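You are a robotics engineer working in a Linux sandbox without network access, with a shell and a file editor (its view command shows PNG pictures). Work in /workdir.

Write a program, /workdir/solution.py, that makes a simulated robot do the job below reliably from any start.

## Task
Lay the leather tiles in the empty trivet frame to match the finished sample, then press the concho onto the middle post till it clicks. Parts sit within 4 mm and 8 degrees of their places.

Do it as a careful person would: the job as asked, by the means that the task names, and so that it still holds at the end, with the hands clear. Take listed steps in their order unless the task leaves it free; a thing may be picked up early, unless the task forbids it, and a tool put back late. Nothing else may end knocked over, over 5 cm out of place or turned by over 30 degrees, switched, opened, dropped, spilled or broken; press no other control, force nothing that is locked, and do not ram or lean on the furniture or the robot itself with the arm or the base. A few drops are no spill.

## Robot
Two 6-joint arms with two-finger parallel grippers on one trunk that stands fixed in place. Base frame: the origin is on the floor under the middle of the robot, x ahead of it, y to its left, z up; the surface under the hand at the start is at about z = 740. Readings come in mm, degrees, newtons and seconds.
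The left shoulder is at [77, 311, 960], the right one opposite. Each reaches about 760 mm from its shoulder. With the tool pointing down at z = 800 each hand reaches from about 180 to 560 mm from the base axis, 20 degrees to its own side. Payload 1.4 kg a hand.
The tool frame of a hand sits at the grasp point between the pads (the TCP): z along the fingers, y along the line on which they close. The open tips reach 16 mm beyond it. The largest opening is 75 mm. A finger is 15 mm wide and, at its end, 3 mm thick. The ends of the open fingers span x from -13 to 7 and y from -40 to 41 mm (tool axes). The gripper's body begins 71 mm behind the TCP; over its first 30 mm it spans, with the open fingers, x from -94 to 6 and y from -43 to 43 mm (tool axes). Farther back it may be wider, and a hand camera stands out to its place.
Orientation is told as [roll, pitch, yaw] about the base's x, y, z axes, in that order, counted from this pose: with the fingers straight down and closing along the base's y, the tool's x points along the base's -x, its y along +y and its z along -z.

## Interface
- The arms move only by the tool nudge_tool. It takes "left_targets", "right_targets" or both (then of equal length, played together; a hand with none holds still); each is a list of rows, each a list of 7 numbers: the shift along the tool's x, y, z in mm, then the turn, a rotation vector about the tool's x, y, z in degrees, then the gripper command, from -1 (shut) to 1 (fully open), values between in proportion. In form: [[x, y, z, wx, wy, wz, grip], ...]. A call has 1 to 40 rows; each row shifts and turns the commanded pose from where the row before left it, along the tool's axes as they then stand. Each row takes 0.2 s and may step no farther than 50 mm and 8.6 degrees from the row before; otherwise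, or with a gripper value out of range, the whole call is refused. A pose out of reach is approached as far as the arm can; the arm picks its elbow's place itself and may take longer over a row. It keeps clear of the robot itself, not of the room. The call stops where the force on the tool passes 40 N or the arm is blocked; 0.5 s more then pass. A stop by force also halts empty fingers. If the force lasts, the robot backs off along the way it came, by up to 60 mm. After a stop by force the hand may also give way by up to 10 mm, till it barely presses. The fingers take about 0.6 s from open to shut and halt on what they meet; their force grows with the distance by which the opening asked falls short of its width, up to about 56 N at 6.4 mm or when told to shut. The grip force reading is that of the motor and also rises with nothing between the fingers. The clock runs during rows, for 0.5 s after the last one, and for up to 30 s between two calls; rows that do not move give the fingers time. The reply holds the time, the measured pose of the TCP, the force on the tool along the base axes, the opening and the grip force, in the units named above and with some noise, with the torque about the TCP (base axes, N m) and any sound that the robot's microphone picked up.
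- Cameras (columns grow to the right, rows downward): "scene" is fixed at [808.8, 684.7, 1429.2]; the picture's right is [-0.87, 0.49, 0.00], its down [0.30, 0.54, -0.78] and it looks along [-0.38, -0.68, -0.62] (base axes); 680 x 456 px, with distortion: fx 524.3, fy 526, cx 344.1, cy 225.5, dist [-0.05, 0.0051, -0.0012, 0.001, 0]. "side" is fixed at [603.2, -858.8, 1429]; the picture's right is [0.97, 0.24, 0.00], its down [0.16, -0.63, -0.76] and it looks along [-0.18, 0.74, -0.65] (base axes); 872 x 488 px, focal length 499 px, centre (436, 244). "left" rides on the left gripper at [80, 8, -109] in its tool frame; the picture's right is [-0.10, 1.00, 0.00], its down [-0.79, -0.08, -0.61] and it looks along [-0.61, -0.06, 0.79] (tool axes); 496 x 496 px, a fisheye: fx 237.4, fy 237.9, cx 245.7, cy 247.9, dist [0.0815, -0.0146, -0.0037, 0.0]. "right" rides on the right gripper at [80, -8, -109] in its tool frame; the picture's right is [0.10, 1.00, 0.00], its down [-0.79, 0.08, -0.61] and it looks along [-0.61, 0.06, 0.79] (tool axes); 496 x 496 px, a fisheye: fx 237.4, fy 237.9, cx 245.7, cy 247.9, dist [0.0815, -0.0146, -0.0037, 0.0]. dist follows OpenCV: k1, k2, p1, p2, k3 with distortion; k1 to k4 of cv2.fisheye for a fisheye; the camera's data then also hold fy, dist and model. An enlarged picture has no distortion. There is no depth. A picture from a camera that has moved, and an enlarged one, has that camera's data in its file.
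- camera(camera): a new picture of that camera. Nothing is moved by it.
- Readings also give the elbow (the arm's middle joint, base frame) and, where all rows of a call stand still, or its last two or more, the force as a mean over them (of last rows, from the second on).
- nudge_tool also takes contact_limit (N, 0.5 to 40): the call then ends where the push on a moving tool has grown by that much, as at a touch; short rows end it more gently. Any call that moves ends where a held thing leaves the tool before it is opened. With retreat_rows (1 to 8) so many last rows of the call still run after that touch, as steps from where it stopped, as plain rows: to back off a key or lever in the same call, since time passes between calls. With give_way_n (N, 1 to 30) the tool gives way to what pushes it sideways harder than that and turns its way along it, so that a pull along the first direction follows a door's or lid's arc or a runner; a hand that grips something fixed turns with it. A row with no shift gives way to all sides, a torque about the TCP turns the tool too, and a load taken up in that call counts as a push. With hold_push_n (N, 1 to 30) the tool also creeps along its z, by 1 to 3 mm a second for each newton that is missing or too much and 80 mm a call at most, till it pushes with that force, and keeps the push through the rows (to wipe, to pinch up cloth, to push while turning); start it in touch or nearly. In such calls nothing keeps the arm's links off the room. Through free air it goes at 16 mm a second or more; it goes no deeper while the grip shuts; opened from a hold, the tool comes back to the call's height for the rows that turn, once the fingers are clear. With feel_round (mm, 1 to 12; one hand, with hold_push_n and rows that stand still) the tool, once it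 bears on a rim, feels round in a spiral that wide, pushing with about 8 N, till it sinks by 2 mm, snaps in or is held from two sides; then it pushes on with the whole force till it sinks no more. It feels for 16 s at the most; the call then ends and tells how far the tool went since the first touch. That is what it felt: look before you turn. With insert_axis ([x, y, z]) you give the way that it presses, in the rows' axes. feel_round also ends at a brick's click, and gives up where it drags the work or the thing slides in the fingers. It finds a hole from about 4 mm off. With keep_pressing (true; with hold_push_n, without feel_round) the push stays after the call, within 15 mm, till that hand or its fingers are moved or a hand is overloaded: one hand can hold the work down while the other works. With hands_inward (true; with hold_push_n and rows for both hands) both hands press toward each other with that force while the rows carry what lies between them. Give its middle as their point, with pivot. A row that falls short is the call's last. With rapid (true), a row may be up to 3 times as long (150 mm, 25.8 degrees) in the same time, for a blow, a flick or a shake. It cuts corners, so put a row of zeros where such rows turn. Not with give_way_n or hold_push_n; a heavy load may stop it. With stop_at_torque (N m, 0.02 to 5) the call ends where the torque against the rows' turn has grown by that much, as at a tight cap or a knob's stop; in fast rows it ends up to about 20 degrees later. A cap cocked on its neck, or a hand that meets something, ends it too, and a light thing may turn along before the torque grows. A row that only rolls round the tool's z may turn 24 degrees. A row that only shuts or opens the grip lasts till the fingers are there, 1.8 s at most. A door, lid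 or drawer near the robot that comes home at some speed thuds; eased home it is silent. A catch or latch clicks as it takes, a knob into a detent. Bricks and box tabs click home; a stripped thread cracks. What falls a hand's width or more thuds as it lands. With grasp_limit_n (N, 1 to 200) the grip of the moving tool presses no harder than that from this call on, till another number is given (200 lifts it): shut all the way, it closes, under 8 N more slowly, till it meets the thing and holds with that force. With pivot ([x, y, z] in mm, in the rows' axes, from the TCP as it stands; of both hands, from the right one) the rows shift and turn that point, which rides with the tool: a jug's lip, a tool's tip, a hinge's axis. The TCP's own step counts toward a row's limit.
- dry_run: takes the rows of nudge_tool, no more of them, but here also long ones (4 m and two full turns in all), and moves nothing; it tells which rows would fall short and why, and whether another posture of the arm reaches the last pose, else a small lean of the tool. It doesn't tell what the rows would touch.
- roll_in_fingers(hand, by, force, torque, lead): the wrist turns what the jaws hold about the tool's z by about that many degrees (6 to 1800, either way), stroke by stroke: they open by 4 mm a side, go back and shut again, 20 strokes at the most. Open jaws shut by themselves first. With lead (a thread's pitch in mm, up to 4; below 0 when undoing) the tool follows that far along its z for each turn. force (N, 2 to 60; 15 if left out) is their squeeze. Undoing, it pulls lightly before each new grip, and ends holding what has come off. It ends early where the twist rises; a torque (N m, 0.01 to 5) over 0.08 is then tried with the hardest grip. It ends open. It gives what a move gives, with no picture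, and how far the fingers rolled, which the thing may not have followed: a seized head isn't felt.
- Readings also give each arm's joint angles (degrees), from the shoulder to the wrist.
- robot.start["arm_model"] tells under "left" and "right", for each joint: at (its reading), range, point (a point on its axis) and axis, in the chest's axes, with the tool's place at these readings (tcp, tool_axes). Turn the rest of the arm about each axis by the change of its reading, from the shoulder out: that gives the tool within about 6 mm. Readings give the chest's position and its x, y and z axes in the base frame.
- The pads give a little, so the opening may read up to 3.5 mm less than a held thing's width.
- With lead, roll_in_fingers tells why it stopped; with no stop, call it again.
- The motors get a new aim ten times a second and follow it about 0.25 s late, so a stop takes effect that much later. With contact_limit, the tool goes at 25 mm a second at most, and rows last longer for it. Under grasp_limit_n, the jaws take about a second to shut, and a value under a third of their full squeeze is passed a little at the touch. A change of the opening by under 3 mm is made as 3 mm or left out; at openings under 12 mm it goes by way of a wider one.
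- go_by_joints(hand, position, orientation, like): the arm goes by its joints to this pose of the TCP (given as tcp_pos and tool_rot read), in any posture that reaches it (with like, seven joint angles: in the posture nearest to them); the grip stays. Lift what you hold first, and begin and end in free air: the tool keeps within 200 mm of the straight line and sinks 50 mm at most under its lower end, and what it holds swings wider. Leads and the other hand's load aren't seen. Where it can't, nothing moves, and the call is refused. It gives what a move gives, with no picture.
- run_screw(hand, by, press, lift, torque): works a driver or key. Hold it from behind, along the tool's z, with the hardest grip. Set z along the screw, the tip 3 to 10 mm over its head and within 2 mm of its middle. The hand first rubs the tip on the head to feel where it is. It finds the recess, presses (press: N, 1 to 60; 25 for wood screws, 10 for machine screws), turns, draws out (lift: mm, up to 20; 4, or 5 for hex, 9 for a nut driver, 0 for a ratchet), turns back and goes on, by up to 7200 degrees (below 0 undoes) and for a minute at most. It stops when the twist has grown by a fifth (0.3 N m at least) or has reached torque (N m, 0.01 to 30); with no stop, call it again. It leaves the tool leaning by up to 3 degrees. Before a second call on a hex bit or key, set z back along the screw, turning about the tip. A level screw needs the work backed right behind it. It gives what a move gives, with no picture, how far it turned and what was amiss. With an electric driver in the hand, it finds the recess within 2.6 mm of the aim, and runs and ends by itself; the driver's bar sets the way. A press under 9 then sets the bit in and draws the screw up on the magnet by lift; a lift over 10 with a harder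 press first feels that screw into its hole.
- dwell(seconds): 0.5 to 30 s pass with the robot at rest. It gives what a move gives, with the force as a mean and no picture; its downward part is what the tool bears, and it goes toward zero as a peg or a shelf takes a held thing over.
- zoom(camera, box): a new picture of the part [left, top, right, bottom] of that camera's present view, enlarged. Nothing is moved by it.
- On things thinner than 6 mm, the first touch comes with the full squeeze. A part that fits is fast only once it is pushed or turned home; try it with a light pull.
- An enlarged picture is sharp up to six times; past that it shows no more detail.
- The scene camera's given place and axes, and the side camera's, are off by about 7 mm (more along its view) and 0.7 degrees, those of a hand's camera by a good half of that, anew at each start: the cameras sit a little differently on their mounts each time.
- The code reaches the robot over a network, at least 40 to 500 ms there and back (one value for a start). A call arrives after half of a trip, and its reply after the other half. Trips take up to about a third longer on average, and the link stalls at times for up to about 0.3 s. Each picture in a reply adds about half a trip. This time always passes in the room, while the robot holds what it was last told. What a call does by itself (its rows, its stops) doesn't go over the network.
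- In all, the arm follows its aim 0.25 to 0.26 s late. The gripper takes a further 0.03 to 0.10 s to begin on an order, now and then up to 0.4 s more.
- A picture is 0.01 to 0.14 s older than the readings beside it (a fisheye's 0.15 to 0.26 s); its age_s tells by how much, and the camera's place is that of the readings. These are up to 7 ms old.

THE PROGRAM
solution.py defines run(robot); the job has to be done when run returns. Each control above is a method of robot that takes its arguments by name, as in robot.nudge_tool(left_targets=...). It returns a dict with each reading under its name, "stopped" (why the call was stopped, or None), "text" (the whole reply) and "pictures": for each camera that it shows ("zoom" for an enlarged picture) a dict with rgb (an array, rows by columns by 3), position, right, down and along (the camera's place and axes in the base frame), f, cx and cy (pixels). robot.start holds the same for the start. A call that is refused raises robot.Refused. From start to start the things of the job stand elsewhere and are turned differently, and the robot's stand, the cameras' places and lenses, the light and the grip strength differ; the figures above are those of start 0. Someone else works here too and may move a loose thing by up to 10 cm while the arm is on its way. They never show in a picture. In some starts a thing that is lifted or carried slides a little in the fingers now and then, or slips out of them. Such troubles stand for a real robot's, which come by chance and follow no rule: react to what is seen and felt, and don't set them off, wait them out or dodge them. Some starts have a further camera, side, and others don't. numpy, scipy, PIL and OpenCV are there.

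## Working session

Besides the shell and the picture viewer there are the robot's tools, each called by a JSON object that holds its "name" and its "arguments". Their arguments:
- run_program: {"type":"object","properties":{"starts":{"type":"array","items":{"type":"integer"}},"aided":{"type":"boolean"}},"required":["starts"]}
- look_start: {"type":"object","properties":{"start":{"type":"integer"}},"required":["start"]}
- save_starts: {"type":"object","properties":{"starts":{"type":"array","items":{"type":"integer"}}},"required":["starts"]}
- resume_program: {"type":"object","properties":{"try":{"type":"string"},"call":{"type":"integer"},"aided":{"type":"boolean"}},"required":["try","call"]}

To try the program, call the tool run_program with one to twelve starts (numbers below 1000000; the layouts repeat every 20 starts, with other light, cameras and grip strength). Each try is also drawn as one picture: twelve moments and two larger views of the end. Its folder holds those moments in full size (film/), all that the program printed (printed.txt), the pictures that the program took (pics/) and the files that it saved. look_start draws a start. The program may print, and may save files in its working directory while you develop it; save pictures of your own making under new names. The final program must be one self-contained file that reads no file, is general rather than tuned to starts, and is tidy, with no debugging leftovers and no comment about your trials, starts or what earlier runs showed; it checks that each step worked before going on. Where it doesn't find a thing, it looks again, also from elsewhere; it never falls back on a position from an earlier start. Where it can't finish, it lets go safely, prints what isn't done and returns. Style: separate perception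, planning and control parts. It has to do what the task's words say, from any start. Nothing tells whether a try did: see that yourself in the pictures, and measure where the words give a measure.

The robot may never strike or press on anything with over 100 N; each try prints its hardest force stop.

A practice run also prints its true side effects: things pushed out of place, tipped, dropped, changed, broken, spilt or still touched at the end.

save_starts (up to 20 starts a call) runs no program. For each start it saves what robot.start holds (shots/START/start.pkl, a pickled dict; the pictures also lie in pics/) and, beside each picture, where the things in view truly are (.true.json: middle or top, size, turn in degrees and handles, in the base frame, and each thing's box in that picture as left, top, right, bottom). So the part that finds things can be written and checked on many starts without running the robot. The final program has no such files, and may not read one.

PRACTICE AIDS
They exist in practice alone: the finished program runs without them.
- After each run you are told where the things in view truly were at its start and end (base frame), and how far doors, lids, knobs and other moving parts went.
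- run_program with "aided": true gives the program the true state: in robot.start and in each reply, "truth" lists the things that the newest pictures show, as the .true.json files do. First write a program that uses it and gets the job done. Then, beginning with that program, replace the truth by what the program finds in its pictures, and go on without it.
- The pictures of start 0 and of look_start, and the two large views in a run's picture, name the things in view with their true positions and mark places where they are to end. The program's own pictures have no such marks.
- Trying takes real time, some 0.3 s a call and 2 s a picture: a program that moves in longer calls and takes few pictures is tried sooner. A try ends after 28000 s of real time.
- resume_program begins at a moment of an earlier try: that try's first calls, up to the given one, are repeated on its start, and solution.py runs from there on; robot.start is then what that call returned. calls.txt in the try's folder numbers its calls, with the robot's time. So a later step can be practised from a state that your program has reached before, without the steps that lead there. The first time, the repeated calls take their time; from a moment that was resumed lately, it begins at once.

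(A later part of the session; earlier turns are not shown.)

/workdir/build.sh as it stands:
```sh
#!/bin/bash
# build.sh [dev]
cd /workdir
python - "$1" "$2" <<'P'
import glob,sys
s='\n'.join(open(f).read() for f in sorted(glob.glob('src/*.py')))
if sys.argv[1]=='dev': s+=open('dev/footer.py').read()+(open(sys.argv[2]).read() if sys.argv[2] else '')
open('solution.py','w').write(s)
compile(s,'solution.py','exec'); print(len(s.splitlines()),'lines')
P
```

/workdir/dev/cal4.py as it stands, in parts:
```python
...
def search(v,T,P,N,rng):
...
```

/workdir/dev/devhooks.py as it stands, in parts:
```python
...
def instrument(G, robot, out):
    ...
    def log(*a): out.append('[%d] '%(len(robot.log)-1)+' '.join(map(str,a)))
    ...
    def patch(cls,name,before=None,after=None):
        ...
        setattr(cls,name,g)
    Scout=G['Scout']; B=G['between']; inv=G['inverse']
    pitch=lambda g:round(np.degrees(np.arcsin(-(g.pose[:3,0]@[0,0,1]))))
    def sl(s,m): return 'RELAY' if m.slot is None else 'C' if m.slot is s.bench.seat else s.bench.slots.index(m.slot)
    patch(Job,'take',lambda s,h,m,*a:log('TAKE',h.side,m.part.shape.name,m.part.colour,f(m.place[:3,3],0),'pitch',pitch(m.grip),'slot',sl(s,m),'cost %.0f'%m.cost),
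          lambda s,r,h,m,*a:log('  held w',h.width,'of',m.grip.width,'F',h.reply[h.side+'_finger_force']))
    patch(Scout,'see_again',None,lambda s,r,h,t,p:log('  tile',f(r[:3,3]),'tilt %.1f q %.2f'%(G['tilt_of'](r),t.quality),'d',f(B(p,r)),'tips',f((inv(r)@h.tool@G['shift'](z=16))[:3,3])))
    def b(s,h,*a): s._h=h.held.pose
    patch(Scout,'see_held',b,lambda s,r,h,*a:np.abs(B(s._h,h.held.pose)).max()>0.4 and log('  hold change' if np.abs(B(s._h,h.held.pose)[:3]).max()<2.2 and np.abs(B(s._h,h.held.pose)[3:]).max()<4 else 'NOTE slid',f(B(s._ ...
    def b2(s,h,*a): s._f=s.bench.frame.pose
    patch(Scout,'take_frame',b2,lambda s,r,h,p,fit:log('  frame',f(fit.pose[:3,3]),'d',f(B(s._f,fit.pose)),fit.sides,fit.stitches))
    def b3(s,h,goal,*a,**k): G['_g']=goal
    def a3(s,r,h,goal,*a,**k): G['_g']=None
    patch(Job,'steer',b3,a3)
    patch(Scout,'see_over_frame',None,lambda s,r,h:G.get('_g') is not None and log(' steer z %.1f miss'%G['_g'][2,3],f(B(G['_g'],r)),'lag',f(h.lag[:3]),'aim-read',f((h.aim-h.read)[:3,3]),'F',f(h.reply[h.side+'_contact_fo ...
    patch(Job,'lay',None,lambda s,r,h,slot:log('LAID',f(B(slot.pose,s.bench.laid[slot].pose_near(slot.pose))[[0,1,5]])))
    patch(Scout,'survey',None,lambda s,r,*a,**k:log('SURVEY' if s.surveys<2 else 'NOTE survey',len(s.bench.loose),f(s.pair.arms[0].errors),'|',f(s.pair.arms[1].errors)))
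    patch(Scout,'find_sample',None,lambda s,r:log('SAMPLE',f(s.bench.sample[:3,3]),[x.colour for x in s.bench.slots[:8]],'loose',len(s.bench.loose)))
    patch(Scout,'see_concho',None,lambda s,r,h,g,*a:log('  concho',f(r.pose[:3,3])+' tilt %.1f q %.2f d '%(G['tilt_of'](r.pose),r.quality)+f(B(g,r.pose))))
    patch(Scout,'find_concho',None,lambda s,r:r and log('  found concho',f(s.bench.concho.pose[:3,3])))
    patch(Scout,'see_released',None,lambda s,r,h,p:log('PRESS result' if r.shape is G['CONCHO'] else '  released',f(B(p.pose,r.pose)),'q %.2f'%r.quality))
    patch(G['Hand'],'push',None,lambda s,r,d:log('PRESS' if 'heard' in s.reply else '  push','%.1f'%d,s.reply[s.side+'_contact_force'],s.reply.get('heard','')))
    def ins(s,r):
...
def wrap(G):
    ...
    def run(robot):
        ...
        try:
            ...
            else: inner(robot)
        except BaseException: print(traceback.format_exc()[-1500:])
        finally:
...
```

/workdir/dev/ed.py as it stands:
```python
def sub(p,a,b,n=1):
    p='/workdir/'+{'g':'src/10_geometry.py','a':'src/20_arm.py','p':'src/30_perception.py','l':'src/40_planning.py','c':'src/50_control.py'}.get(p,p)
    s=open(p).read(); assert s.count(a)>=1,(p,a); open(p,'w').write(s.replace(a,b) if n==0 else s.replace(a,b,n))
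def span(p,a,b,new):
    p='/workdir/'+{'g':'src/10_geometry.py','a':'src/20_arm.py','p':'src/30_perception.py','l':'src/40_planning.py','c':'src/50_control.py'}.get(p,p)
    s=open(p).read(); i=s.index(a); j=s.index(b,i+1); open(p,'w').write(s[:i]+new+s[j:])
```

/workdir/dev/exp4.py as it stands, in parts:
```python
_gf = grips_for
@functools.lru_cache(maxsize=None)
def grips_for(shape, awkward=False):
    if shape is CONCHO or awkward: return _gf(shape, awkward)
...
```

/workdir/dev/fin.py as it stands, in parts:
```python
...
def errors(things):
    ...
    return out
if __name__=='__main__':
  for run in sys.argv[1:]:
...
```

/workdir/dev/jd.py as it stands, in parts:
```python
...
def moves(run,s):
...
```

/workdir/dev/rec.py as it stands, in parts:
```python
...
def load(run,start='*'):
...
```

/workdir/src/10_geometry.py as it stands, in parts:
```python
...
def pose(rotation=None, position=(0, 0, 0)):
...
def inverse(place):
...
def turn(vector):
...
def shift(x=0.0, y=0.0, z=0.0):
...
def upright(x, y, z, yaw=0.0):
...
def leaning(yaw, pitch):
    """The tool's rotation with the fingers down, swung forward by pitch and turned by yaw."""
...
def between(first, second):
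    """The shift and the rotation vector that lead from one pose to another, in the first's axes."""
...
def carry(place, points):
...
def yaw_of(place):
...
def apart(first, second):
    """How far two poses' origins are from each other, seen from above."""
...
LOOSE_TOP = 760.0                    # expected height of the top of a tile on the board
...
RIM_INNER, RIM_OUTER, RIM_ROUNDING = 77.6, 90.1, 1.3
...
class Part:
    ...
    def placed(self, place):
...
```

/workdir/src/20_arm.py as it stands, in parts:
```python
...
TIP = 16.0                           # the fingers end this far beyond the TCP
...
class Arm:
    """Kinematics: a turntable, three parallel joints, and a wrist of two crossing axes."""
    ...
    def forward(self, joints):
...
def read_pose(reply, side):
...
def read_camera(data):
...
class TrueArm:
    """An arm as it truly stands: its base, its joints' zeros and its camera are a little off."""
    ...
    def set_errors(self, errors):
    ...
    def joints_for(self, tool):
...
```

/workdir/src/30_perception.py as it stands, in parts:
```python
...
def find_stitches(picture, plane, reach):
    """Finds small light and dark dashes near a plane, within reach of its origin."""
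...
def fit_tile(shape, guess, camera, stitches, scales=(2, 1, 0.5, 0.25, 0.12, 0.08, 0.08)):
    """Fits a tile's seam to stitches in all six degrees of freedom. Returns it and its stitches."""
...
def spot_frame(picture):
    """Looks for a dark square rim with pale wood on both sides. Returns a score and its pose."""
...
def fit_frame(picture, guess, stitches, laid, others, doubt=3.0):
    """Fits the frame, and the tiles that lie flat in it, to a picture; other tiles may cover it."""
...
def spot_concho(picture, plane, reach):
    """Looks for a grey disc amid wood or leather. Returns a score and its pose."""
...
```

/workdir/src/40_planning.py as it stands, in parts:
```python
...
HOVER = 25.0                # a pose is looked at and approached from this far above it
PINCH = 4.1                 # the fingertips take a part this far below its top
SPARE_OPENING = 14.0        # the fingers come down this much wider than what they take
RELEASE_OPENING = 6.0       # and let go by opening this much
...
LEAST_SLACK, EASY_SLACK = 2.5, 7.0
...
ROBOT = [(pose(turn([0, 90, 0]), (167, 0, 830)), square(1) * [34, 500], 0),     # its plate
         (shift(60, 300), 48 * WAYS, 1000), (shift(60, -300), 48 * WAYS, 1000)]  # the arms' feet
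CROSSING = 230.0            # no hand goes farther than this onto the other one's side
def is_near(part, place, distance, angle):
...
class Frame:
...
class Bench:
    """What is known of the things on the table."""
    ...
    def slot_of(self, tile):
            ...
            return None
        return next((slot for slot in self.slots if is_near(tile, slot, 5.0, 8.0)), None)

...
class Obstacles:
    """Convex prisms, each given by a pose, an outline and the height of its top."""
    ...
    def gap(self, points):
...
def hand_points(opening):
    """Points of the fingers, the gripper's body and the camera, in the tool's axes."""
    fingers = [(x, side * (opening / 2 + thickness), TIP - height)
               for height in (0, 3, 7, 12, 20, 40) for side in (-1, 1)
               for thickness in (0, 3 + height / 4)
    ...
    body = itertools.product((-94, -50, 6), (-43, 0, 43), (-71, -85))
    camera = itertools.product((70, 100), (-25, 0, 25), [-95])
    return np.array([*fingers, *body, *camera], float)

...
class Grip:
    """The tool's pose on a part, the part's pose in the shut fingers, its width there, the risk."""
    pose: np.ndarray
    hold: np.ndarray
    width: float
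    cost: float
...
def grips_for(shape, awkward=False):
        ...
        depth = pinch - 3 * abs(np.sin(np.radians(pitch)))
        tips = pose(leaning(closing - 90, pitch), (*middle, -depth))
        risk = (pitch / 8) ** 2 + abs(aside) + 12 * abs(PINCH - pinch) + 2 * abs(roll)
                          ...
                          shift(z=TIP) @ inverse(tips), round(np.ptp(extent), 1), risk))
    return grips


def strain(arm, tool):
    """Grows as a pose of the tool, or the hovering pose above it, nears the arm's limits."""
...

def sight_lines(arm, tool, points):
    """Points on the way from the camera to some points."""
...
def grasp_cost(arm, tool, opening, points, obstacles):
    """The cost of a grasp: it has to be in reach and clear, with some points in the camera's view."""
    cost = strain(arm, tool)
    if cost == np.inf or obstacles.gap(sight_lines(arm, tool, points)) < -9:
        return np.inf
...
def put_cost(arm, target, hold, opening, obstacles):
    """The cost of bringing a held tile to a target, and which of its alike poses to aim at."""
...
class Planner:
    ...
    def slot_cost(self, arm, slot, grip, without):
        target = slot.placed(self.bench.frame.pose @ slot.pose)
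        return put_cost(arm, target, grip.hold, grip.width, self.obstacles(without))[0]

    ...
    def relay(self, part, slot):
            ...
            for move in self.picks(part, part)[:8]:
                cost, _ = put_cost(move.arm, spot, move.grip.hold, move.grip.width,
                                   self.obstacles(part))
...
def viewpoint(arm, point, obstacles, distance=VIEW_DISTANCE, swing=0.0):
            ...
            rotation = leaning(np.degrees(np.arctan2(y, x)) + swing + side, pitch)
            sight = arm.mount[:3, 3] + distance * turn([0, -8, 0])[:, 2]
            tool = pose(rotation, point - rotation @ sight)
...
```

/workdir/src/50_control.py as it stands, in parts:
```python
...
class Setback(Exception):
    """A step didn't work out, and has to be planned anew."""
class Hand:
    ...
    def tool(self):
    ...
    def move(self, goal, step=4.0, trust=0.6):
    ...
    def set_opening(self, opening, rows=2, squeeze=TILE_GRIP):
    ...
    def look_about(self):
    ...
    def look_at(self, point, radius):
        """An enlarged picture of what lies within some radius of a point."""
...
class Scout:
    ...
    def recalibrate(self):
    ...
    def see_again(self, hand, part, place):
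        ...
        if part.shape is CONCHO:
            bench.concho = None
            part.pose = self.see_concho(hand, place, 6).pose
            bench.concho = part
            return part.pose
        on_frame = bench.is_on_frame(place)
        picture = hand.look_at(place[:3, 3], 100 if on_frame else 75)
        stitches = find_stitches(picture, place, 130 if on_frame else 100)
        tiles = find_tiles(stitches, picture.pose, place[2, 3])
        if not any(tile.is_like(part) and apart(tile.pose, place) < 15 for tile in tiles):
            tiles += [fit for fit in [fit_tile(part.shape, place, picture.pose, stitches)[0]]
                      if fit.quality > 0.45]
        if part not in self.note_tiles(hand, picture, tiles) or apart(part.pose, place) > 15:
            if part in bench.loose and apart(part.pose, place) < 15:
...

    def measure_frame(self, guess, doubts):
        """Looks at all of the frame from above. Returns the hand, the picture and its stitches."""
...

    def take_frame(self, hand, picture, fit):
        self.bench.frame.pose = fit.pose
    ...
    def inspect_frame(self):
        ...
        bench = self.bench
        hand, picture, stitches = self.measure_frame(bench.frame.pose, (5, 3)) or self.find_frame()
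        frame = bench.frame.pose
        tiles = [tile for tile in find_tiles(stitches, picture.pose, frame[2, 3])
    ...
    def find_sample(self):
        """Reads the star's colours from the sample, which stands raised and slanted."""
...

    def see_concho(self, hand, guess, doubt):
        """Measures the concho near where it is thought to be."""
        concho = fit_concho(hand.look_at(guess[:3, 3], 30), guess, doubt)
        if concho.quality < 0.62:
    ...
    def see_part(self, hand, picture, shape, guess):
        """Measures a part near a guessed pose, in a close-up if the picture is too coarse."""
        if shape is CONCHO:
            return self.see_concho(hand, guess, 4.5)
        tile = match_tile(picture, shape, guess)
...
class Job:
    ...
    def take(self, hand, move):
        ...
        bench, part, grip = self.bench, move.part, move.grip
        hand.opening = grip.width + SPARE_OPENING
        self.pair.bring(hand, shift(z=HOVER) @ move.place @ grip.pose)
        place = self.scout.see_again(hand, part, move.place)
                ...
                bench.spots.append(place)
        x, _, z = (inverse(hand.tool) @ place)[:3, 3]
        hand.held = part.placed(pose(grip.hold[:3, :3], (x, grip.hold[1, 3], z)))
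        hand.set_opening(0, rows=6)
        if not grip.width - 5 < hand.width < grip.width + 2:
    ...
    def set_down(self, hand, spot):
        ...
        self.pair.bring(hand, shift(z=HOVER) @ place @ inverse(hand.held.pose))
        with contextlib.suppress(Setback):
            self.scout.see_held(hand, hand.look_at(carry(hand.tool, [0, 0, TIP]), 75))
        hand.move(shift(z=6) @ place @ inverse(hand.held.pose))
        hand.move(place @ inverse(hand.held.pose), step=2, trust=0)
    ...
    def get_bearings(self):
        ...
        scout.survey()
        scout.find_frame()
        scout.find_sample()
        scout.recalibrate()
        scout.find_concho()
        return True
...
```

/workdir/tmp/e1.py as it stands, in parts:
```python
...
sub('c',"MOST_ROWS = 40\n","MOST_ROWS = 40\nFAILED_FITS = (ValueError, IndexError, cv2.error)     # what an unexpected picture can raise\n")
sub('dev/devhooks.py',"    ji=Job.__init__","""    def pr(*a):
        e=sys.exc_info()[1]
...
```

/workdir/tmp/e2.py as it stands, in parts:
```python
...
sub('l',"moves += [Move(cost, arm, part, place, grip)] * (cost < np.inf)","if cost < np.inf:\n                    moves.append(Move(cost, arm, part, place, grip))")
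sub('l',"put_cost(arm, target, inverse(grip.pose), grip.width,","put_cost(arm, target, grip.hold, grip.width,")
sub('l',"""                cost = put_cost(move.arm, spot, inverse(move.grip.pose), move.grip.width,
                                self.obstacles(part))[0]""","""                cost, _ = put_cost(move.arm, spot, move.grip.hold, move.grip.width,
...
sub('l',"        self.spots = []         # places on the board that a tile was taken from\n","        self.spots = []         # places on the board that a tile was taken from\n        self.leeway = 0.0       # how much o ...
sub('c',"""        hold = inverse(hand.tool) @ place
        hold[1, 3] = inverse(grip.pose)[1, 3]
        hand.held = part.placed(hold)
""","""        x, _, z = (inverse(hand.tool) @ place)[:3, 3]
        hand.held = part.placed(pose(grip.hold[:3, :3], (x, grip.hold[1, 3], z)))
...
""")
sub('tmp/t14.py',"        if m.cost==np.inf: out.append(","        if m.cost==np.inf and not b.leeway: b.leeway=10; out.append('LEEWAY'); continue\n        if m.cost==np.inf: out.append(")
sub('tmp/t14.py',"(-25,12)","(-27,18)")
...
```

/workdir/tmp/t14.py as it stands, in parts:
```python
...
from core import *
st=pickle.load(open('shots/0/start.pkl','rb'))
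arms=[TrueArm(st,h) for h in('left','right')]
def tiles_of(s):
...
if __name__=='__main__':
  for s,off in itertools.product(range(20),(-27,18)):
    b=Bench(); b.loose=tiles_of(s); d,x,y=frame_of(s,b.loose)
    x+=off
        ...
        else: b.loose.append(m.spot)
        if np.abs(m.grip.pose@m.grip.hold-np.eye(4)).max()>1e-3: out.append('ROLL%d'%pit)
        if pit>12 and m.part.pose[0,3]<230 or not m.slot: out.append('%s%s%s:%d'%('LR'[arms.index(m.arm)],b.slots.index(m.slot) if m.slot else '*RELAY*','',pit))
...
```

View /workdir/tmp/a.png

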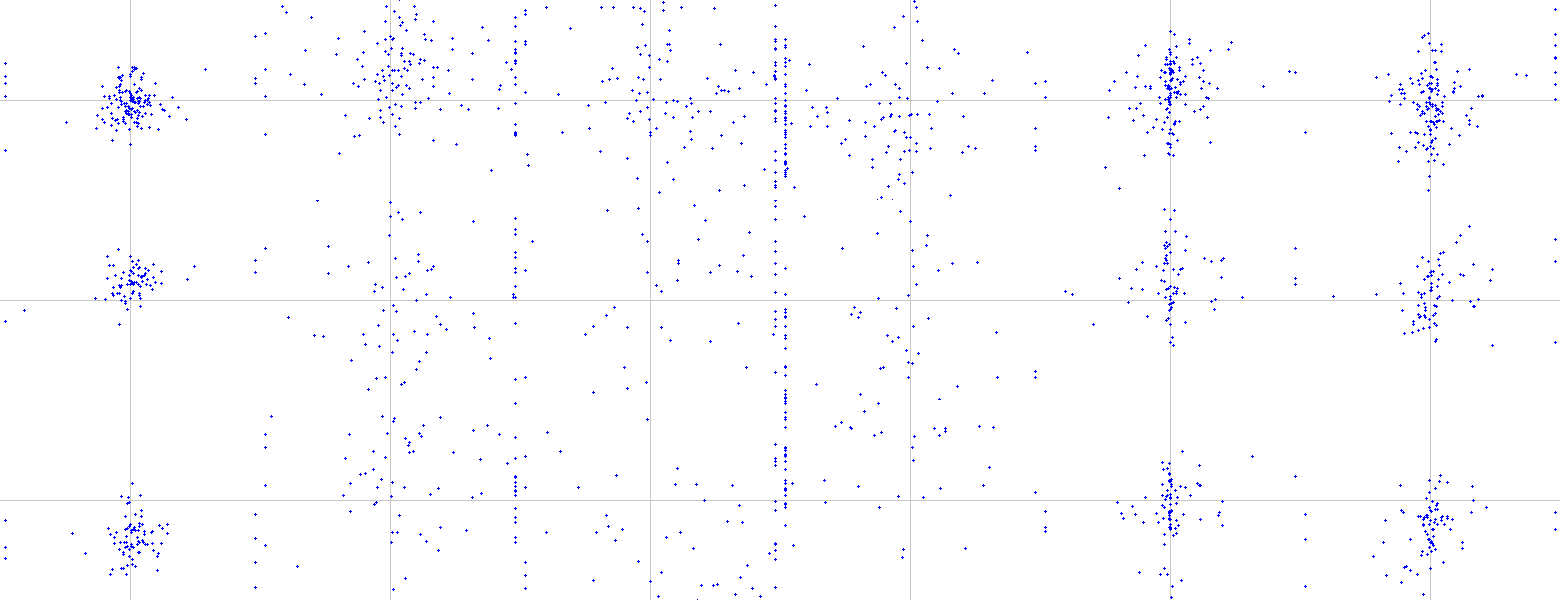

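```bash
cd /workdir; cat > tmp/t21.py <<'E'
import sys; sys.path.insert(0,'/workdir/dev')
from core import *
M=pickle.load(open('tmp/moves.pkl','rb'))
f=lambda a:' '.join('%5.2f'%v for v in a[:4])
for m in M:
    if m['run'][1]==105 and (158<m['i']<184 or 199<m['i']<217): print(m['i'],len(m['path'])-1,'dcmd',f(m['path'][-1]-m['path'][0]),'| dq',f(m['q']-m['q0']),'| e',f(m['path'][-1]-m['q']),'| elbow %.0f'%m['q'][2])
E
python tmp/t21.py
```

```text
160 4 dcmd -0.07 -0.26  3.00 -3.42 | dq -0.05  0.05  1.95 -2.73 | e -0.08 -0.03  0.34 -0.41 | elbow 46
162 2 dcmd  0.02  0.25 -0.19  0.19 | dq -0.01  0.02  0.17 -0.19 | e -0.06  0.20 -0.01 -0.03 | elbow 47
164 2 dcmd  0.02  0.24 -0.31  0.36 | dq -0.10  0.50 -0.79  0.65 | e  0.07 -0.06  0.47 -0.32 | elbow 46
166 2 dcmd  0.03 -0.48  1.05 -0.68 | dq  0.14 -0.44  1.39 -0.83 | e -0.04 -0.10  0.13 -0.18 | elbow 47
168 2 dcmd -0.01  0.07 -0.55  0.35 | dq -0.14  0.09 -1.03  0.53 | e  0.08 -0.13  0.62 -0.35 | elbow 46
170 3 dcmd  0.03  0.67  0.27 -0.59 | dq  0.06  1.02 -0.23 -0.29 | e  0.05 -0.47  1.12 -0.65 | elbow 46
172 3 dcmd -0.58  0.14 -0.28  0.12 | dq -0.34 -0.20  0.79 -0.36 | e -0.19 -0.13  0.06 -0.18 | elbow 47
174 2 dcmd -0.23 -0.53  0.63 -0.70 | dq -0.32 -0.69  0.83 -0.83 | e -0.10  0.03 -0.15 -0.05 | elbow 48
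176 2 dcmd -0.10  0.33 -0.77  0.54 | dq -0.00 -0.05  0.12 -0.07 | e -0.20  0.41 -1.04  0.56 | elbow 48
178 2 dcmd -0.05  0.62 -1.28  0.89 | dq -0.12  1.08 -2.70  1.64 | e -0.13 -0.06  0.39 -0.19 | elbow 45
180 2 dcmd  0.12 -0.39  1.18 -0.68 | dq  0.09 -1.03  2.76 -1.67 | e -0.10  0.58 -1.20  0.81 | elbow 48
182 2 dcmd  0.07  0.88 -1.53  0.87 | dq  0.05  1.69 -3.32  1.99 | e -0.08 -0.22  0.59 -0.31 | elbow 44
201 5 dcmd  0.03  0.49  2.12 -2.89 | dq -0.17  0.51  2.28 -2.59 | e  0.23 -0.16  0.54 -0.81 | elbow 60
203 2 dcmd  0.07  0.07 -0.36  0.09 | dq  0.01 -0.15  0.12 -0.27 | e  0.29  0.06  0.06 -0.45 | elbow 60
205 2 dcmd  0.12  0.03 -0.10 -0.08 | dq  0.08  0.13 -0.64  0.10 | e  0.33 -0.05  0.59 -0.63 | elbow 59
207 2 dcmd  0.15  0.05  0.14  0.00 | dq  0.24 -0.08  0.89 -0.51 | e  0.24  0.08 -0.16 -0.12 | elbow 60
209 2 dcmd  0.11  0.14 -0.71  0.59 | dq  0.09  0.07 -0.65  0.28 | e  0.26  0.15 -0.23  0.19 | elbow 59
211 3 dcmd  0.00  0.51  0.40 -0.73 | dq  0.11  0.85 -0.43 -0.02 | e  0.15 -0.18  0.60 -0.52 | elbow 59
213 2 dcmd -0.07  0.18 -0.23  0.08 | dq -0.02  0.04 -0.02 -0.01 | e  0.11 -0.04  0.39 -0.42 | elbow 59
215 3 dcmd -0.05  0.40  0.69 -1.19 | dq -0.08  0.47  0.55 -0.92 | e  0.14 -0.11  0.53 -0.69 | elbow 60
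```

```bash
cd /workdir; cat > tmp/t22.py <<'E'
import sys; sys.path.insert(0,'/workdir/dev')
from core import *
from scipy.optimize import least_squares
M=pickle.load(open('tmp/moves.pkl','rb'))
st=pickle.load(open('shots/0/start.pkl','rb')); A={h:Arm(st,h) for h in('left','right')}
S=[];hist={}
for m in M:
    k=(m['run'],m['h']); H=hist.setdefault(k,[]); m['e']=m['path'][-1]-m['q']; m['d']=m['path'][-1]-m['path'][0]
    small=np.abs(m['d']).max()<6 and np.abs(m['d']).max()>1e-3 and m['z']<815
    if small and len(H)>25 and abs(m['F'][2])<4:
        a=A[m['h']]; J=np.array([(a.forward(m['q']+0.01*np.eye(6)[j])-a.forward(m['q']))[:3,3]/0.01 for j in range(6)]).T
        mv=[x for x in H if np.abs(x['d']).max()>1e-3]
        S.append(dict(e=m['e'],d=m['d'],e1=H[-1]['e'],e2=mv[-2]['e'],d1=mv[-1]['d'],mean=np.mean([x['e'] for x in H[-25:] if x['z']<830] or [np.zeros(6)],0),J=J,q=m['q'],dq1=mv[-1]['q']-mv[-1]['q0'],k=k,n=len(m['path'])))
    H.append(m)
G=lambda n:np.array([s[n] for s in S]); e,d,e1,e2,d1,mean,J,q,dq1=[G(n) for n in('e','d','e1','e2','d1','mean','J','q','dq1')]
def rep(name,pred):
    r=np.einsum('nij,nj->ni',J,e-pred); far=q[:,2]<65
    print('%-28s'%name,'xy %.2f z %.2f | far xy %.2f z %.2f | p95 xy %.2f'%(np.sqrt((r[:,:2]**2).sum(1).mean()),r[:,2].std(),np.sqrt((r[far,:2]**2).sum(1).mean()),r[far,2].std(),np.percentile(np.hypot(*r[:,:2].T),95)))
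print(len(S),(q[:,2]<65).sum())
rep('zero',0*e); rep('e1',e1); rep('mean',mean); rep('.6e1+.24e2+',0.6*e1+0.24*e2+0.16*mean); rep('.3',0.3*e1+0.2*e2+0.5*mean)
want=d+e1   # command minus where the joint was
for name,F in (('lin',[e1,e2,mean]),('lin+d',[e1,e2,mean,d]),('+dq1',[e1,e2,mean,d,dq1,np.tanh(dq1/0.2)]),('+sat',[e1,e2,mean,np.tanh(d/0.3),np.tanh(dq1/0.2),np.tanh((want-mean)/0.3),np.tanh((want-mean)/1.0),np.ones_like(d)])):
    pred=np.zeros_like(e)
    for j in range(6):
        X=np.array([f[:,j] for f in F]).T; c=np.linalg.lstsq(X,e[:,j],rcond=None)[0]; pred[:,j]=X@c
        if j<4 and name in('lin+d','+sat'): print('   ',j,c.round(2),'res %.2f of %.2f'%((e[:,j]-pred[:,j]).std(),e[:,j].std()))
    rep(name,pred)
pickle.dump(S,open('tmp/S.pkl','wb'))
E
python tmp/t22.py
```

```text
1825 660
zero                         xy 1.67 z 1.39 | far xy 1.66 z 1.47 | p95 xy 2.82
e1                           xy 0.93 z 1.19 | far xy 1.05 z 1.22 | p95 xy 1.70
mean                         xy 1.11 z 1.07 | far xy 1.09 z 1.11 | p95 xy 1.92
.6e1+.24e2+                  xy 0.85 z 1.13 | far xy 0.93 z 1.14 | p95 xy 1.55
.3                           xy 0.89 z 1.05 | far xy 0.93 z 1.08 | p95 xy 1.57
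lin                          xy 0.85 z 1.02 | far xy 0.91 z 1.06 | p95 xy 1.53
    0 [0.55 0.11 0.32 0.11] res 0.08 of 0.15
    1 [0.5  0.08 0.34 0.06] res 0.22 of 0.38
    2 [0.47 0.12 0.4  0.03] res 0.40 of 0.67
    3 [0.47 0.03 0.44 0.04] res 0.31 of 0.47
lin+d                        xy 0.85 z 0.85 | far xy 0.90 z 0.93 | p95 xy 1.52
+dq1                         xy 0.85 z 0.86 | far xy 0.90 z 0.92 | p95 xy 1.51
    0 [ 0.66  0.09  0.22  0.09 -0.    0.03 -0.18  0.  ] res 0.08 of 0.15
    1 [ 0.45  0.1   0.41  0.11 -0.02  0.05 -0.04 -0.05] res 0.21 of 0.38
    2 [ 0.43  0.11  0.46  0.    0.02  0.04  0.03 -0.01] res 0.40 of 0.67
    3 [ 0.4   0.03  0.53  0.06  0.01  0.12 -0.06  0.05] res 0.31 of 0.47
+sat                         xy 0.85 z 0.79 | far xy 0.90 z 0.88 | p95 xy 1.58
```

```bash
cd /workdir; cat >> tmp/t22.py <<'E'
print('---')
X=[(m,p) for p,m in zip(M,M[1:]) if m['h']==p['h'] and m['run']==p['run'] and np.abs(m['d']).max()<1e-3]
for n in (3,7):
    Y=[m for m,p in X if len(m['path'])==n]; dq=np.array([m['q']-m['q0'] for m in Y]); print(n-1,len(Y),'drift sd',dq.std(0).round(2),'moved>0.15',(np.abs(dq)>0.15).mean(0).round(2))
# residual by size of the move and elbow
r=np.einsum('nij,nj->ni',J,e-(0.6*e1+0.24*e2+0.16*mean)); dd=np.linalg.norm(np.einsum('nij,nj->ni',J,d),axis=1)
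for lo,hi in((0,1),(1,2),(2,4),(4,8),(8,30)):
    k=(dd>=lo)&(dd<hi); print(lo,hi,k.sum(),'xy %.2f z mean %.2f sd %.2f'%(np.sqrt((r[k,:2]**2).sum(1).mean()),r[k,2].mean(),r[k,2].std()))
for lo,hi in((20,40),(40,50),(50,65),(65,90),(90,170)):
    k=(q[:,2]>=lo)&(q[:,2]<hi); print('elbow',lo,hi,k.sum(),'xy %.2f z sd %.2f'%(np.sqrt((r[k,:2]**2).sum(1).mean()),r[k,2].std()))
K=[s['k'] for s in S]
print([ '%s%s %.1f'%(k[0][1],k[1][0],np.sqrt((r[[x==k for x in K],:2]**2).sum(1).mean())) for k in sorted(set(K))])
E
python tmp/t22.py | sed -n '/---/,$p'
```

```text
---
2 198 drift sd [0.06 0.17 0.33 0.28 0.12 0.12] moved>0.15 [0.02 0.25 0.45 0.38 0.14 0.13]
6 171 drift sd [0.09 0.17 0.29 0.27 0.15 0.15] moved>0.15 [0.1  0.36 0.5  0.51 0.3  0.26]
0 1 166 xy 0.79 z mean 0.17 sd 0.71
1 2 477 xy 0.79 z mean 0.17 sd 0.83
2 4 288 xy 0.82 z mean -0.03 sd 1.04
4 8 223 xy 0.77 z mean -0.06 sd 1.02
8 30 671 xy 0.95 z mean 0.35 sd 1.40
elbow 20 40 28 xy 0.95 z sd 1.13
elbow 40 50 186 xy 0.94 z sd 1.18
elbow 50 65 446 xy 0.93 z sd 1.11
elbow 65 90 709 xy 0.80 z sd 1.23
elbow 90 170 456 xy 0.81 z sd 0.91
['101l 0.6', '101r 0.7', '102l 0.9', '102r 0.7', '104l 0.9', '104r 0.7', '105l 1.1', '105r 1.0', '106l 1.0', '106r 0.9', '107l 0.8', '107r 0.8', '108l 0.8', '108r 1.0', '109l 0.8', '109r 0.8', '110l 1.1', '110r 0.7', '113l 0.8', '113r 0.7']
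```

```bash
cd /workdir; cat > tmp/t23.py <<'E'
import sys; sys.path.insert(0,'/workdir/dev')
from rp import *
for s in (105,108):
    L=load(20,s); st=L[0]['r']; out=[]; ages=[]; dt=[]
    for i in range(1,len(L)):
        if L[i]['name']=='zoom' and L[i-1]['name']=='nudge_tool':
            h=L[i]['kw']['camera']; a=TrueArm(st,h); p=list(L[i]['r']['pictures'].values())[0]
            T=read_camera(p)@inverse(a.given_mount); out.append(between(read_pose(L[i-1]['r'],h),T)); ages.append(p.get('age_s'))
    print(np.std(out,0).round(2),np.abs(out).max(0).round(1),ages[:5])
print({k:v for k,v in p.items() if k!='rgb'},[k for k in L[i if L[i]['name']=='zoom' else i-1]['r']])
E
python tmp/t23.py; sed -n 160,170p runs/020_start105/calls.txt | tr '\n' ';'
```

```text
[0.58 0.52 0.24 0.04 0.05 0.04] [1.6 1.6 1.3 0.3 0.2 0.1] [0.239, 0.23, 0.23, 0.221, 0.235]
[0.57 0.32 0.28 0.07 0.1  0.04] [1.6 0.9 0.7 0.2 0.3 0.1] [0.2, 0.215, 0.215, 0.248, 0.227]
{'position': array([ 361.7,   82.2, 1015.8]), 'right': array([0.63, 0.78, 0.03]), 'down': array([ 0.54, -0.46,  0.71]), 'along': array([ 0.56, -0.43, -0.71]), 'f': 369.9, 'cx': 239.1, 'cy': 475.3, 'age_s': 0.198} ['stopped', 'text', '1.56 times; it has an f, cx and cy of its own', 'truth', 'pictures']
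160 229.7 s nudge_tool;161 229.9 s zoom;162 231.1 s nudge_tool;163 231.2 s zoom;164 232.4 s nudge_tool;165 232.6 s zoom;166 233.8 s nudge_tool;167 233.9 s zoom;168 235.2 s nudge_tool;169 235.3 s zoom;170 236.7 s nudge_tool;
```

```bash
cd /workdir; python - <<'E'
import sys; sys.path.insert(0,'/workdir/dev')
from ed import *
span('dev/fin.py',"if __name__","break\n",'''def things(l): return [(t['name'],t['centre'],t['yaw']) for t in l['r'].get('truth',[]) if 'tile' in t['name']]
if __name__=='__main__':
  for run in sys.argv[1:]:
    for d in sorted(glob.glob(f'/workdir/runs/{int(run):03d}_start*')):
        L=pickle.load(open(d+'/log.pkl','rb')); T=open(d+'/trace.txt').read()
        m=re.search(r'\\[(\\d+)\\] TAKE \\w+ (square|triangle)',T)
        if not m: continue
        known={}
        E=errors(things(max(L[-8:],key=lambda l:len(things(l)))))
        C=np.mean([t[1] for t in things(max(L[-8:],key=lambda l:len(things(l))))],0)
        S=[t for t in things(L[int(m[1])]) if 'diamond' in t[0] and np.hypot(*(np.array(t[1])-C)[:2])<60]
        S=errors(S) if len(S)==8 else [(np.nan,)]
        print(d.split('/')[-1],'star',np.sort([e[0] for e in S])[-2:].round(1),'end',len(E),['%s%.1f'%(e[3],e[0]) for e in sorted(E)[-2:]],'deg %.1f'%max(e[1] for e in E),'z',max(abs(e[2]) for e in E))
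#''')
E
python dev/fin.py 17 19 20
```

```text
017_start0 star [1.8 2.6] end 16 ['s1.4', 'd1.6'] deg 1.5 z 0.0
017_start3 star [1.4 2.6] end 16 ['d1.4', 'd1.4'] deg 1.0 z 0.0
019_start14 star [1.1 1.8] end 16 ['d2.5', 'd3.2'] deg 0.5 z 0.0
019_start19 star [2.  3.1] end 16 ['d2.4', 'd2.4'] deg 1.0 z 0.0
020_start101 star [4.8 6.1] end 16 ['t1.7', 't2.0'] deg 0.5 z 0.0
020_start102 star [2.2 2.5] end 16 ['d1.4', 'd1.4'] deg 1.5 z 0.0
020_start104 star [1.2 1.8] end 16 ['d1.8', 't2.0'] deg 1.0 z 0.0
020_start105 star [2.  5.4] end 16 ['t2.1', 'd2.2'] deg 1.5 z 0.0
020_start106 star [1.1 1.2] end 16 ['s1.5', 't2.4'] deg 1.0 z 0.0
020_start107 star [1.2 1.4] end 16 ['d2.0', 'd2.4'] deg 0.5 z 0.0
020_start108 star [2.7 3.2] end 16 ['d1.9', 't2.1'] deg 1.0 z 0.0
020_start109 star [1.1 1.1] end 16 ['d1.1', 'd1.8'] deg 1.0 z 0.0
020_start110 star [1.8 2.6] end 16 ['d1.6', 's1.9'] deg 1.0 z 0.0
020_start113 star [1.2 1.2] end 16 ['d2.1', 'd2.4'] deg 1.0 z 0.0
```

```bash
cd /workdir; cat > tmp/e3.py <<'E'
import sys; sys.path.insert(0,'/workdir/dev')
from ed import *
# grips keep their roll
sub('l','''    """The tool's pose on a part, the part's pose in the shut fingers, its width there, the risk."""
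    pose: np.ndarray
    hold: np.ndarray
''','''    """The tool's pose in the axes of what it takes, the width that it takes, and its risk."""
    pose: np.ndarray
''')
span('l',"        tips = pose(leaning(closing - 90, pitch), (*middle","    return grips",'''        tips = pose(leaning(closing - 90, pitch) @ turn([roll, 0, 0]), (*middle, -depth))
        risk = (pitch / 8) ** 2 + abs(aside) + 12 * abs(PINCH - pinch) + 2 * abs(roll)
        grips.append(Grip(tips @ shift(z=-TIP), round(np.ptp(extent), 1), risk))
''')
sub('l',"put_cost(arm, target, grip.hold, grip.width,","put_cost(arm, target, inverse(grip.pose), grip.width,")
sub('l',"spot, move.grip.hold, move.grip.width,","spot, inverse(move.grip.pose), move.grip.width,")
sub('c',"""        x, _, z = (inverse(hand.tool) @ place)[:3, 3]
        hand.held = part.placed(pose(grip.hold[:3, :3], (x, grip.hold[1, 3], z)))
""","""        hold = inverse(hand.tool) @ place
        hold[1, 3] = inverse(grip.pose)[1, 3]
        hand.held = part.placed(hold)
""")
# the hand's hull and the robot's own keep-out
sub('l',"for height in (0, 3, 7, 12, 20, 40) for side","for height in (0, 3, 7, 12, 20, 40, 80) for side")
sub('l',"camera = itertools.product((70, 100), (-25, 0, 25), [-95])","camera = [*itertools.product((70, 100), (-25, 0, 25), [-95]), (112, -20, -102), (112, 20, -102)]")
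span('l',"def strain(","def sight_lines(",'''def strain(arm, tool, opening):
    """Grows as a pose of the tool, or the hovering pose above it, nears the arm's limits."""
    joints = arm.joints_for(tool)
    slack = min(arm.ideal.slack(joints), arm.slack(shift(z=HOVER) @ tool))
    if slack < LEAST_SLACK or -tool[1, 3] * np.sign(arm.ideal.base[1]) > CROSSING:
        return np.inf
    if KEEP_OUT.gap(carry(arm.ideal.forward(joints), hand_points(opening))) < 4:
        return np.inf
    return 40 / slack + 8 * max(EASY_SLACK - slack, 0)


''')
sub('l',"@functools.lru_cache(maxsize=None)\ndef hand_points","KEEP_OUT = Obstacles(ROBOT, 0)      # the robot lets no pose, as it is read, come in here\n\n\n@functools.lru_cache(maxsize=None)\ndef hand_points")
sub('l',"    cost = strain(arm, tool)\n    if cost == np.inf or","    cost = strain(arm, tool, opening)\n    if cost == np.inf or")
sub('l',"        cost = strain(arm, tool)\n        if cost < np.inf and","        cost = strain(arm, tool, opening + RELEASE_OPENING)\n        if cost < np.inf and")
sub('c',"        hand.opening = grip.width + SPARE_OPENING\n","        hand.set_opening(grip.width + SPARE_OPENING)\n")
sub('l',"distance * turn([0, -8, 0])[:, 2]","distance * turn([0, -11, 0])[:, 2]")
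sub('l',"is_near(tile, slot, 5.0, 8.0)), None)","is_near(tile, slot, 7.0, 10.0)), None)")
# the frame
span('c',"    def measure_frame(","    def take_frame(",'''    def measure_frame(self, guess, doubts, hands=None):
        """Looks at all of the frame from above. Returns the hand, the picture and its stitches."""
        bench = self.bench
        for swing in (0, 35, -35):
            hand = self.pair.view(guess[:3, 3], hands, swing=swing)
            if hand is None:
                continue
            picture = hand.look_at(guess[:3, 3], 135)
            stitches = find_stitches(picture, guess, RIM_OUTER + 45)
            place = guess
            for doubt in doubts:
                fit = fit_frame(picture, place, stitches, list(bench.laid.values()), bench.loose, doubt)
                place = fit.pose
            if np.sort(fit.sides)[1] > 20 and fit.sides.min() + fit.stitches / 30 > 8:
                bench.frame = bench.frame or Frame(place)
                self.take_frame(hand, picture, fit)
                return hand, picture, stitches
        return None

    def find_frame(self, hands=None):
        """Spots the frame in a wide picture, and then measures it."""
        for x, y in ((330, 0), (300, 120), (300, -120), (450, 100), (450, -100)):
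            hand = self.pair.view((x, y, LOOSE_TOP), hands, distance=320)
            score, guess = spot_frame(hand.look_about()) if hand else (0, None)
            if score > 0.12:
                if self.bench.frame is not None:
                    change = yaw_of(inverse(guess) @ self.bench.frame.pose)
                    guess = guess @ upright(0, 0, 0, 90 * round(change / 90))
                view = self.measure_frame(guess, (7, 3), [hand])
                if view is not None:
                    return view
        raise Setback('the frame is not found')

''')
sub('c','''        hand, picture, stitches = self.measure_frame(bench.frame.pose, (5, 3)) or self.find_frame()
''','''        view = self.measure_frame(bench.frame.pose, (5, 3))
        if view is None:
            bench.frame = Frame(bench.frame.pose)   # it may have moved: its sightings start anew
        hand, picture, stitches = view or self.find_frame()
''')
sub('c','''        scout.find_frame()
        scout.find_sample()
        scout.recalibrate()
''','''        for hand in reversed(self.pair.hands):  # seen by both, the frame ties the arms together
            scout.find_frame([hand])
        scout.recalibrate()
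        scout.find_sample()
''')
# the concho
span('c',"            bench.concho = None\n            part.pose = self.see_concho(","        on_frame = bench",'''            bench.concho = None
            picture = hand.look_at(place[:3, 3], 50)
            score, spot = spot_concho(picture, place, 45)
            part.pose = self.see_concho(hand, spot if score > 0.1 and apart(spot, place) > 4 else place).pose
            bench.concho = part
            if apart(part.pose, place) > 15:
                raise Setback('the concho has moved')
            return part.pose
''')
sub('c','''    def see_concho(self, hand, guess, doubt):''','''    def see_concho(self, hand, guess):''')
sub('c',"hand.look_at(guess[:3, 3], 30), guess, doubt)","hand.look_at(guess[:3, 3], 30), guess, 5)")
sub('c',"self.see_concho(hand, guess, 4.5)","self.see_concho(hand, guess)")
sub('c','''            tiles += [fit for fit in [fit_tile(part.shape, place, picture.pose, stitches)[0]]
                      if fit.quality > 0.45]
''','''            with contextlib.suppress(Setback):
                tiles.append(self.see_part(hand, picture, part.shape, place))
''')
sub('dev/devhooks.py',"    patch(Job,'lay',None,","    patch(Job,'lay',lambda s,h,slot:None,")
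sub('dev/devhooks.py',"    def b2(","    patch(Job,'let_go',lambda s,h:h.held is not None and log('  pinch %.1f'%-(inv(h.held.pose)@G['shift'](z=16))[2,3]))\n    def b2(")
sub('dev/devhooks.py',"<2.2 and","<3.5 and")
sub('dev/devhooks.py',"        except BaseException: print(","        except Done as e: print(e)\n        except BaseException: print(")
sub('tmp/t14.py',"np.abs(m.grip.pose@m.grip.hold-np.eye(4)).max()>1e-3","abs(m.grip.pose[2,1])>0.05")
sub('tmp/t14.py',"(-27,18)","(-20,0)")
sub('tmp/t14.py',"    b=Bench(); b.loose=tiles_of(s)","    for a in arms: a.set_errors(np.r_[0,0,0,np.zeros(12)])\n    b=Bench(); b.loose=tiles_of(s)")
E
python tmp/e3.py; ./build.sh dev; python tmp/t14.py 2>&1 | grep -E "STUCK|RELAY|Cinf|LEEW|ROLL|Error" | cut -c1-130
```

```text
1925 lines
14 -20 16 (49, 455, 55) R*RELAY*:38 L8:15 C3 5.3
19 0 16 (38, 475, -75) ROLL7 L*RELAY*:7 C3 6.8
```

```bash
cd /workdir; sed -i 's/(-20,0)/(-30,18)/' tmp/t14.py; python tmp/t14.py 2>&1 | grep -E "STUCK|RELAY|Cinf|LEEW|ROLL|Error" | cut -c1-130; cat > dev/ss.sh <<'E'
#!/bin/bash
cd /workdir; python dev/sm.py $1 | grep -v "inspect laid\|PRESS\|^ *$" | sed -E 's/ ?[LR][0-9]+\/-?[0-9]+\([0-9]+;[0-9.]+\)//g; s/stopped: stopped in//' | grep -v "^ *$" | cut -c1-${2:-110}
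E
chmod +x dev/ss.sh; rm -f runs/0[01]*/ckpt_* ; du -sh runs
```

```text
0 18 16 (49, 493, -105) ROLL39 C3 5.2
3 -30 16 (22, 345, -5) L0:15 LEEWAY ROLL39 R*RELAY*:39 C11 7.1
4 -30 16 (38, 445, -85) LEEWAY ROLL39 R*RELAY*:39 R10:15 R11:22 R14:22 C3 7.0
7 -30 16 (32, 445, -95) L*RELAY*:0 LEEWAY ROLL39 R*RELAY*:39 R11:22 L15:38 C3 8.1
12 -30 16 (43, 445, 25) LEEWAY ROLL39 R*RELAY*:39 R10:15 C3 7.4
13 -30 16 (48, 395, -15) L4:30 LEEWAY ROLL39 R*RELAY*:39 L9:15 R10:15 C3 7.5
14 -30 16 (49, 445, 55) R6:15 LEEWAY ROLL39 R*RELAY*:39 L9:15 C3 7.3
19 18 16 (38, 493, -75) ROLL45 L*RELAY*:45 C3 6.3
5.6G	runs
```

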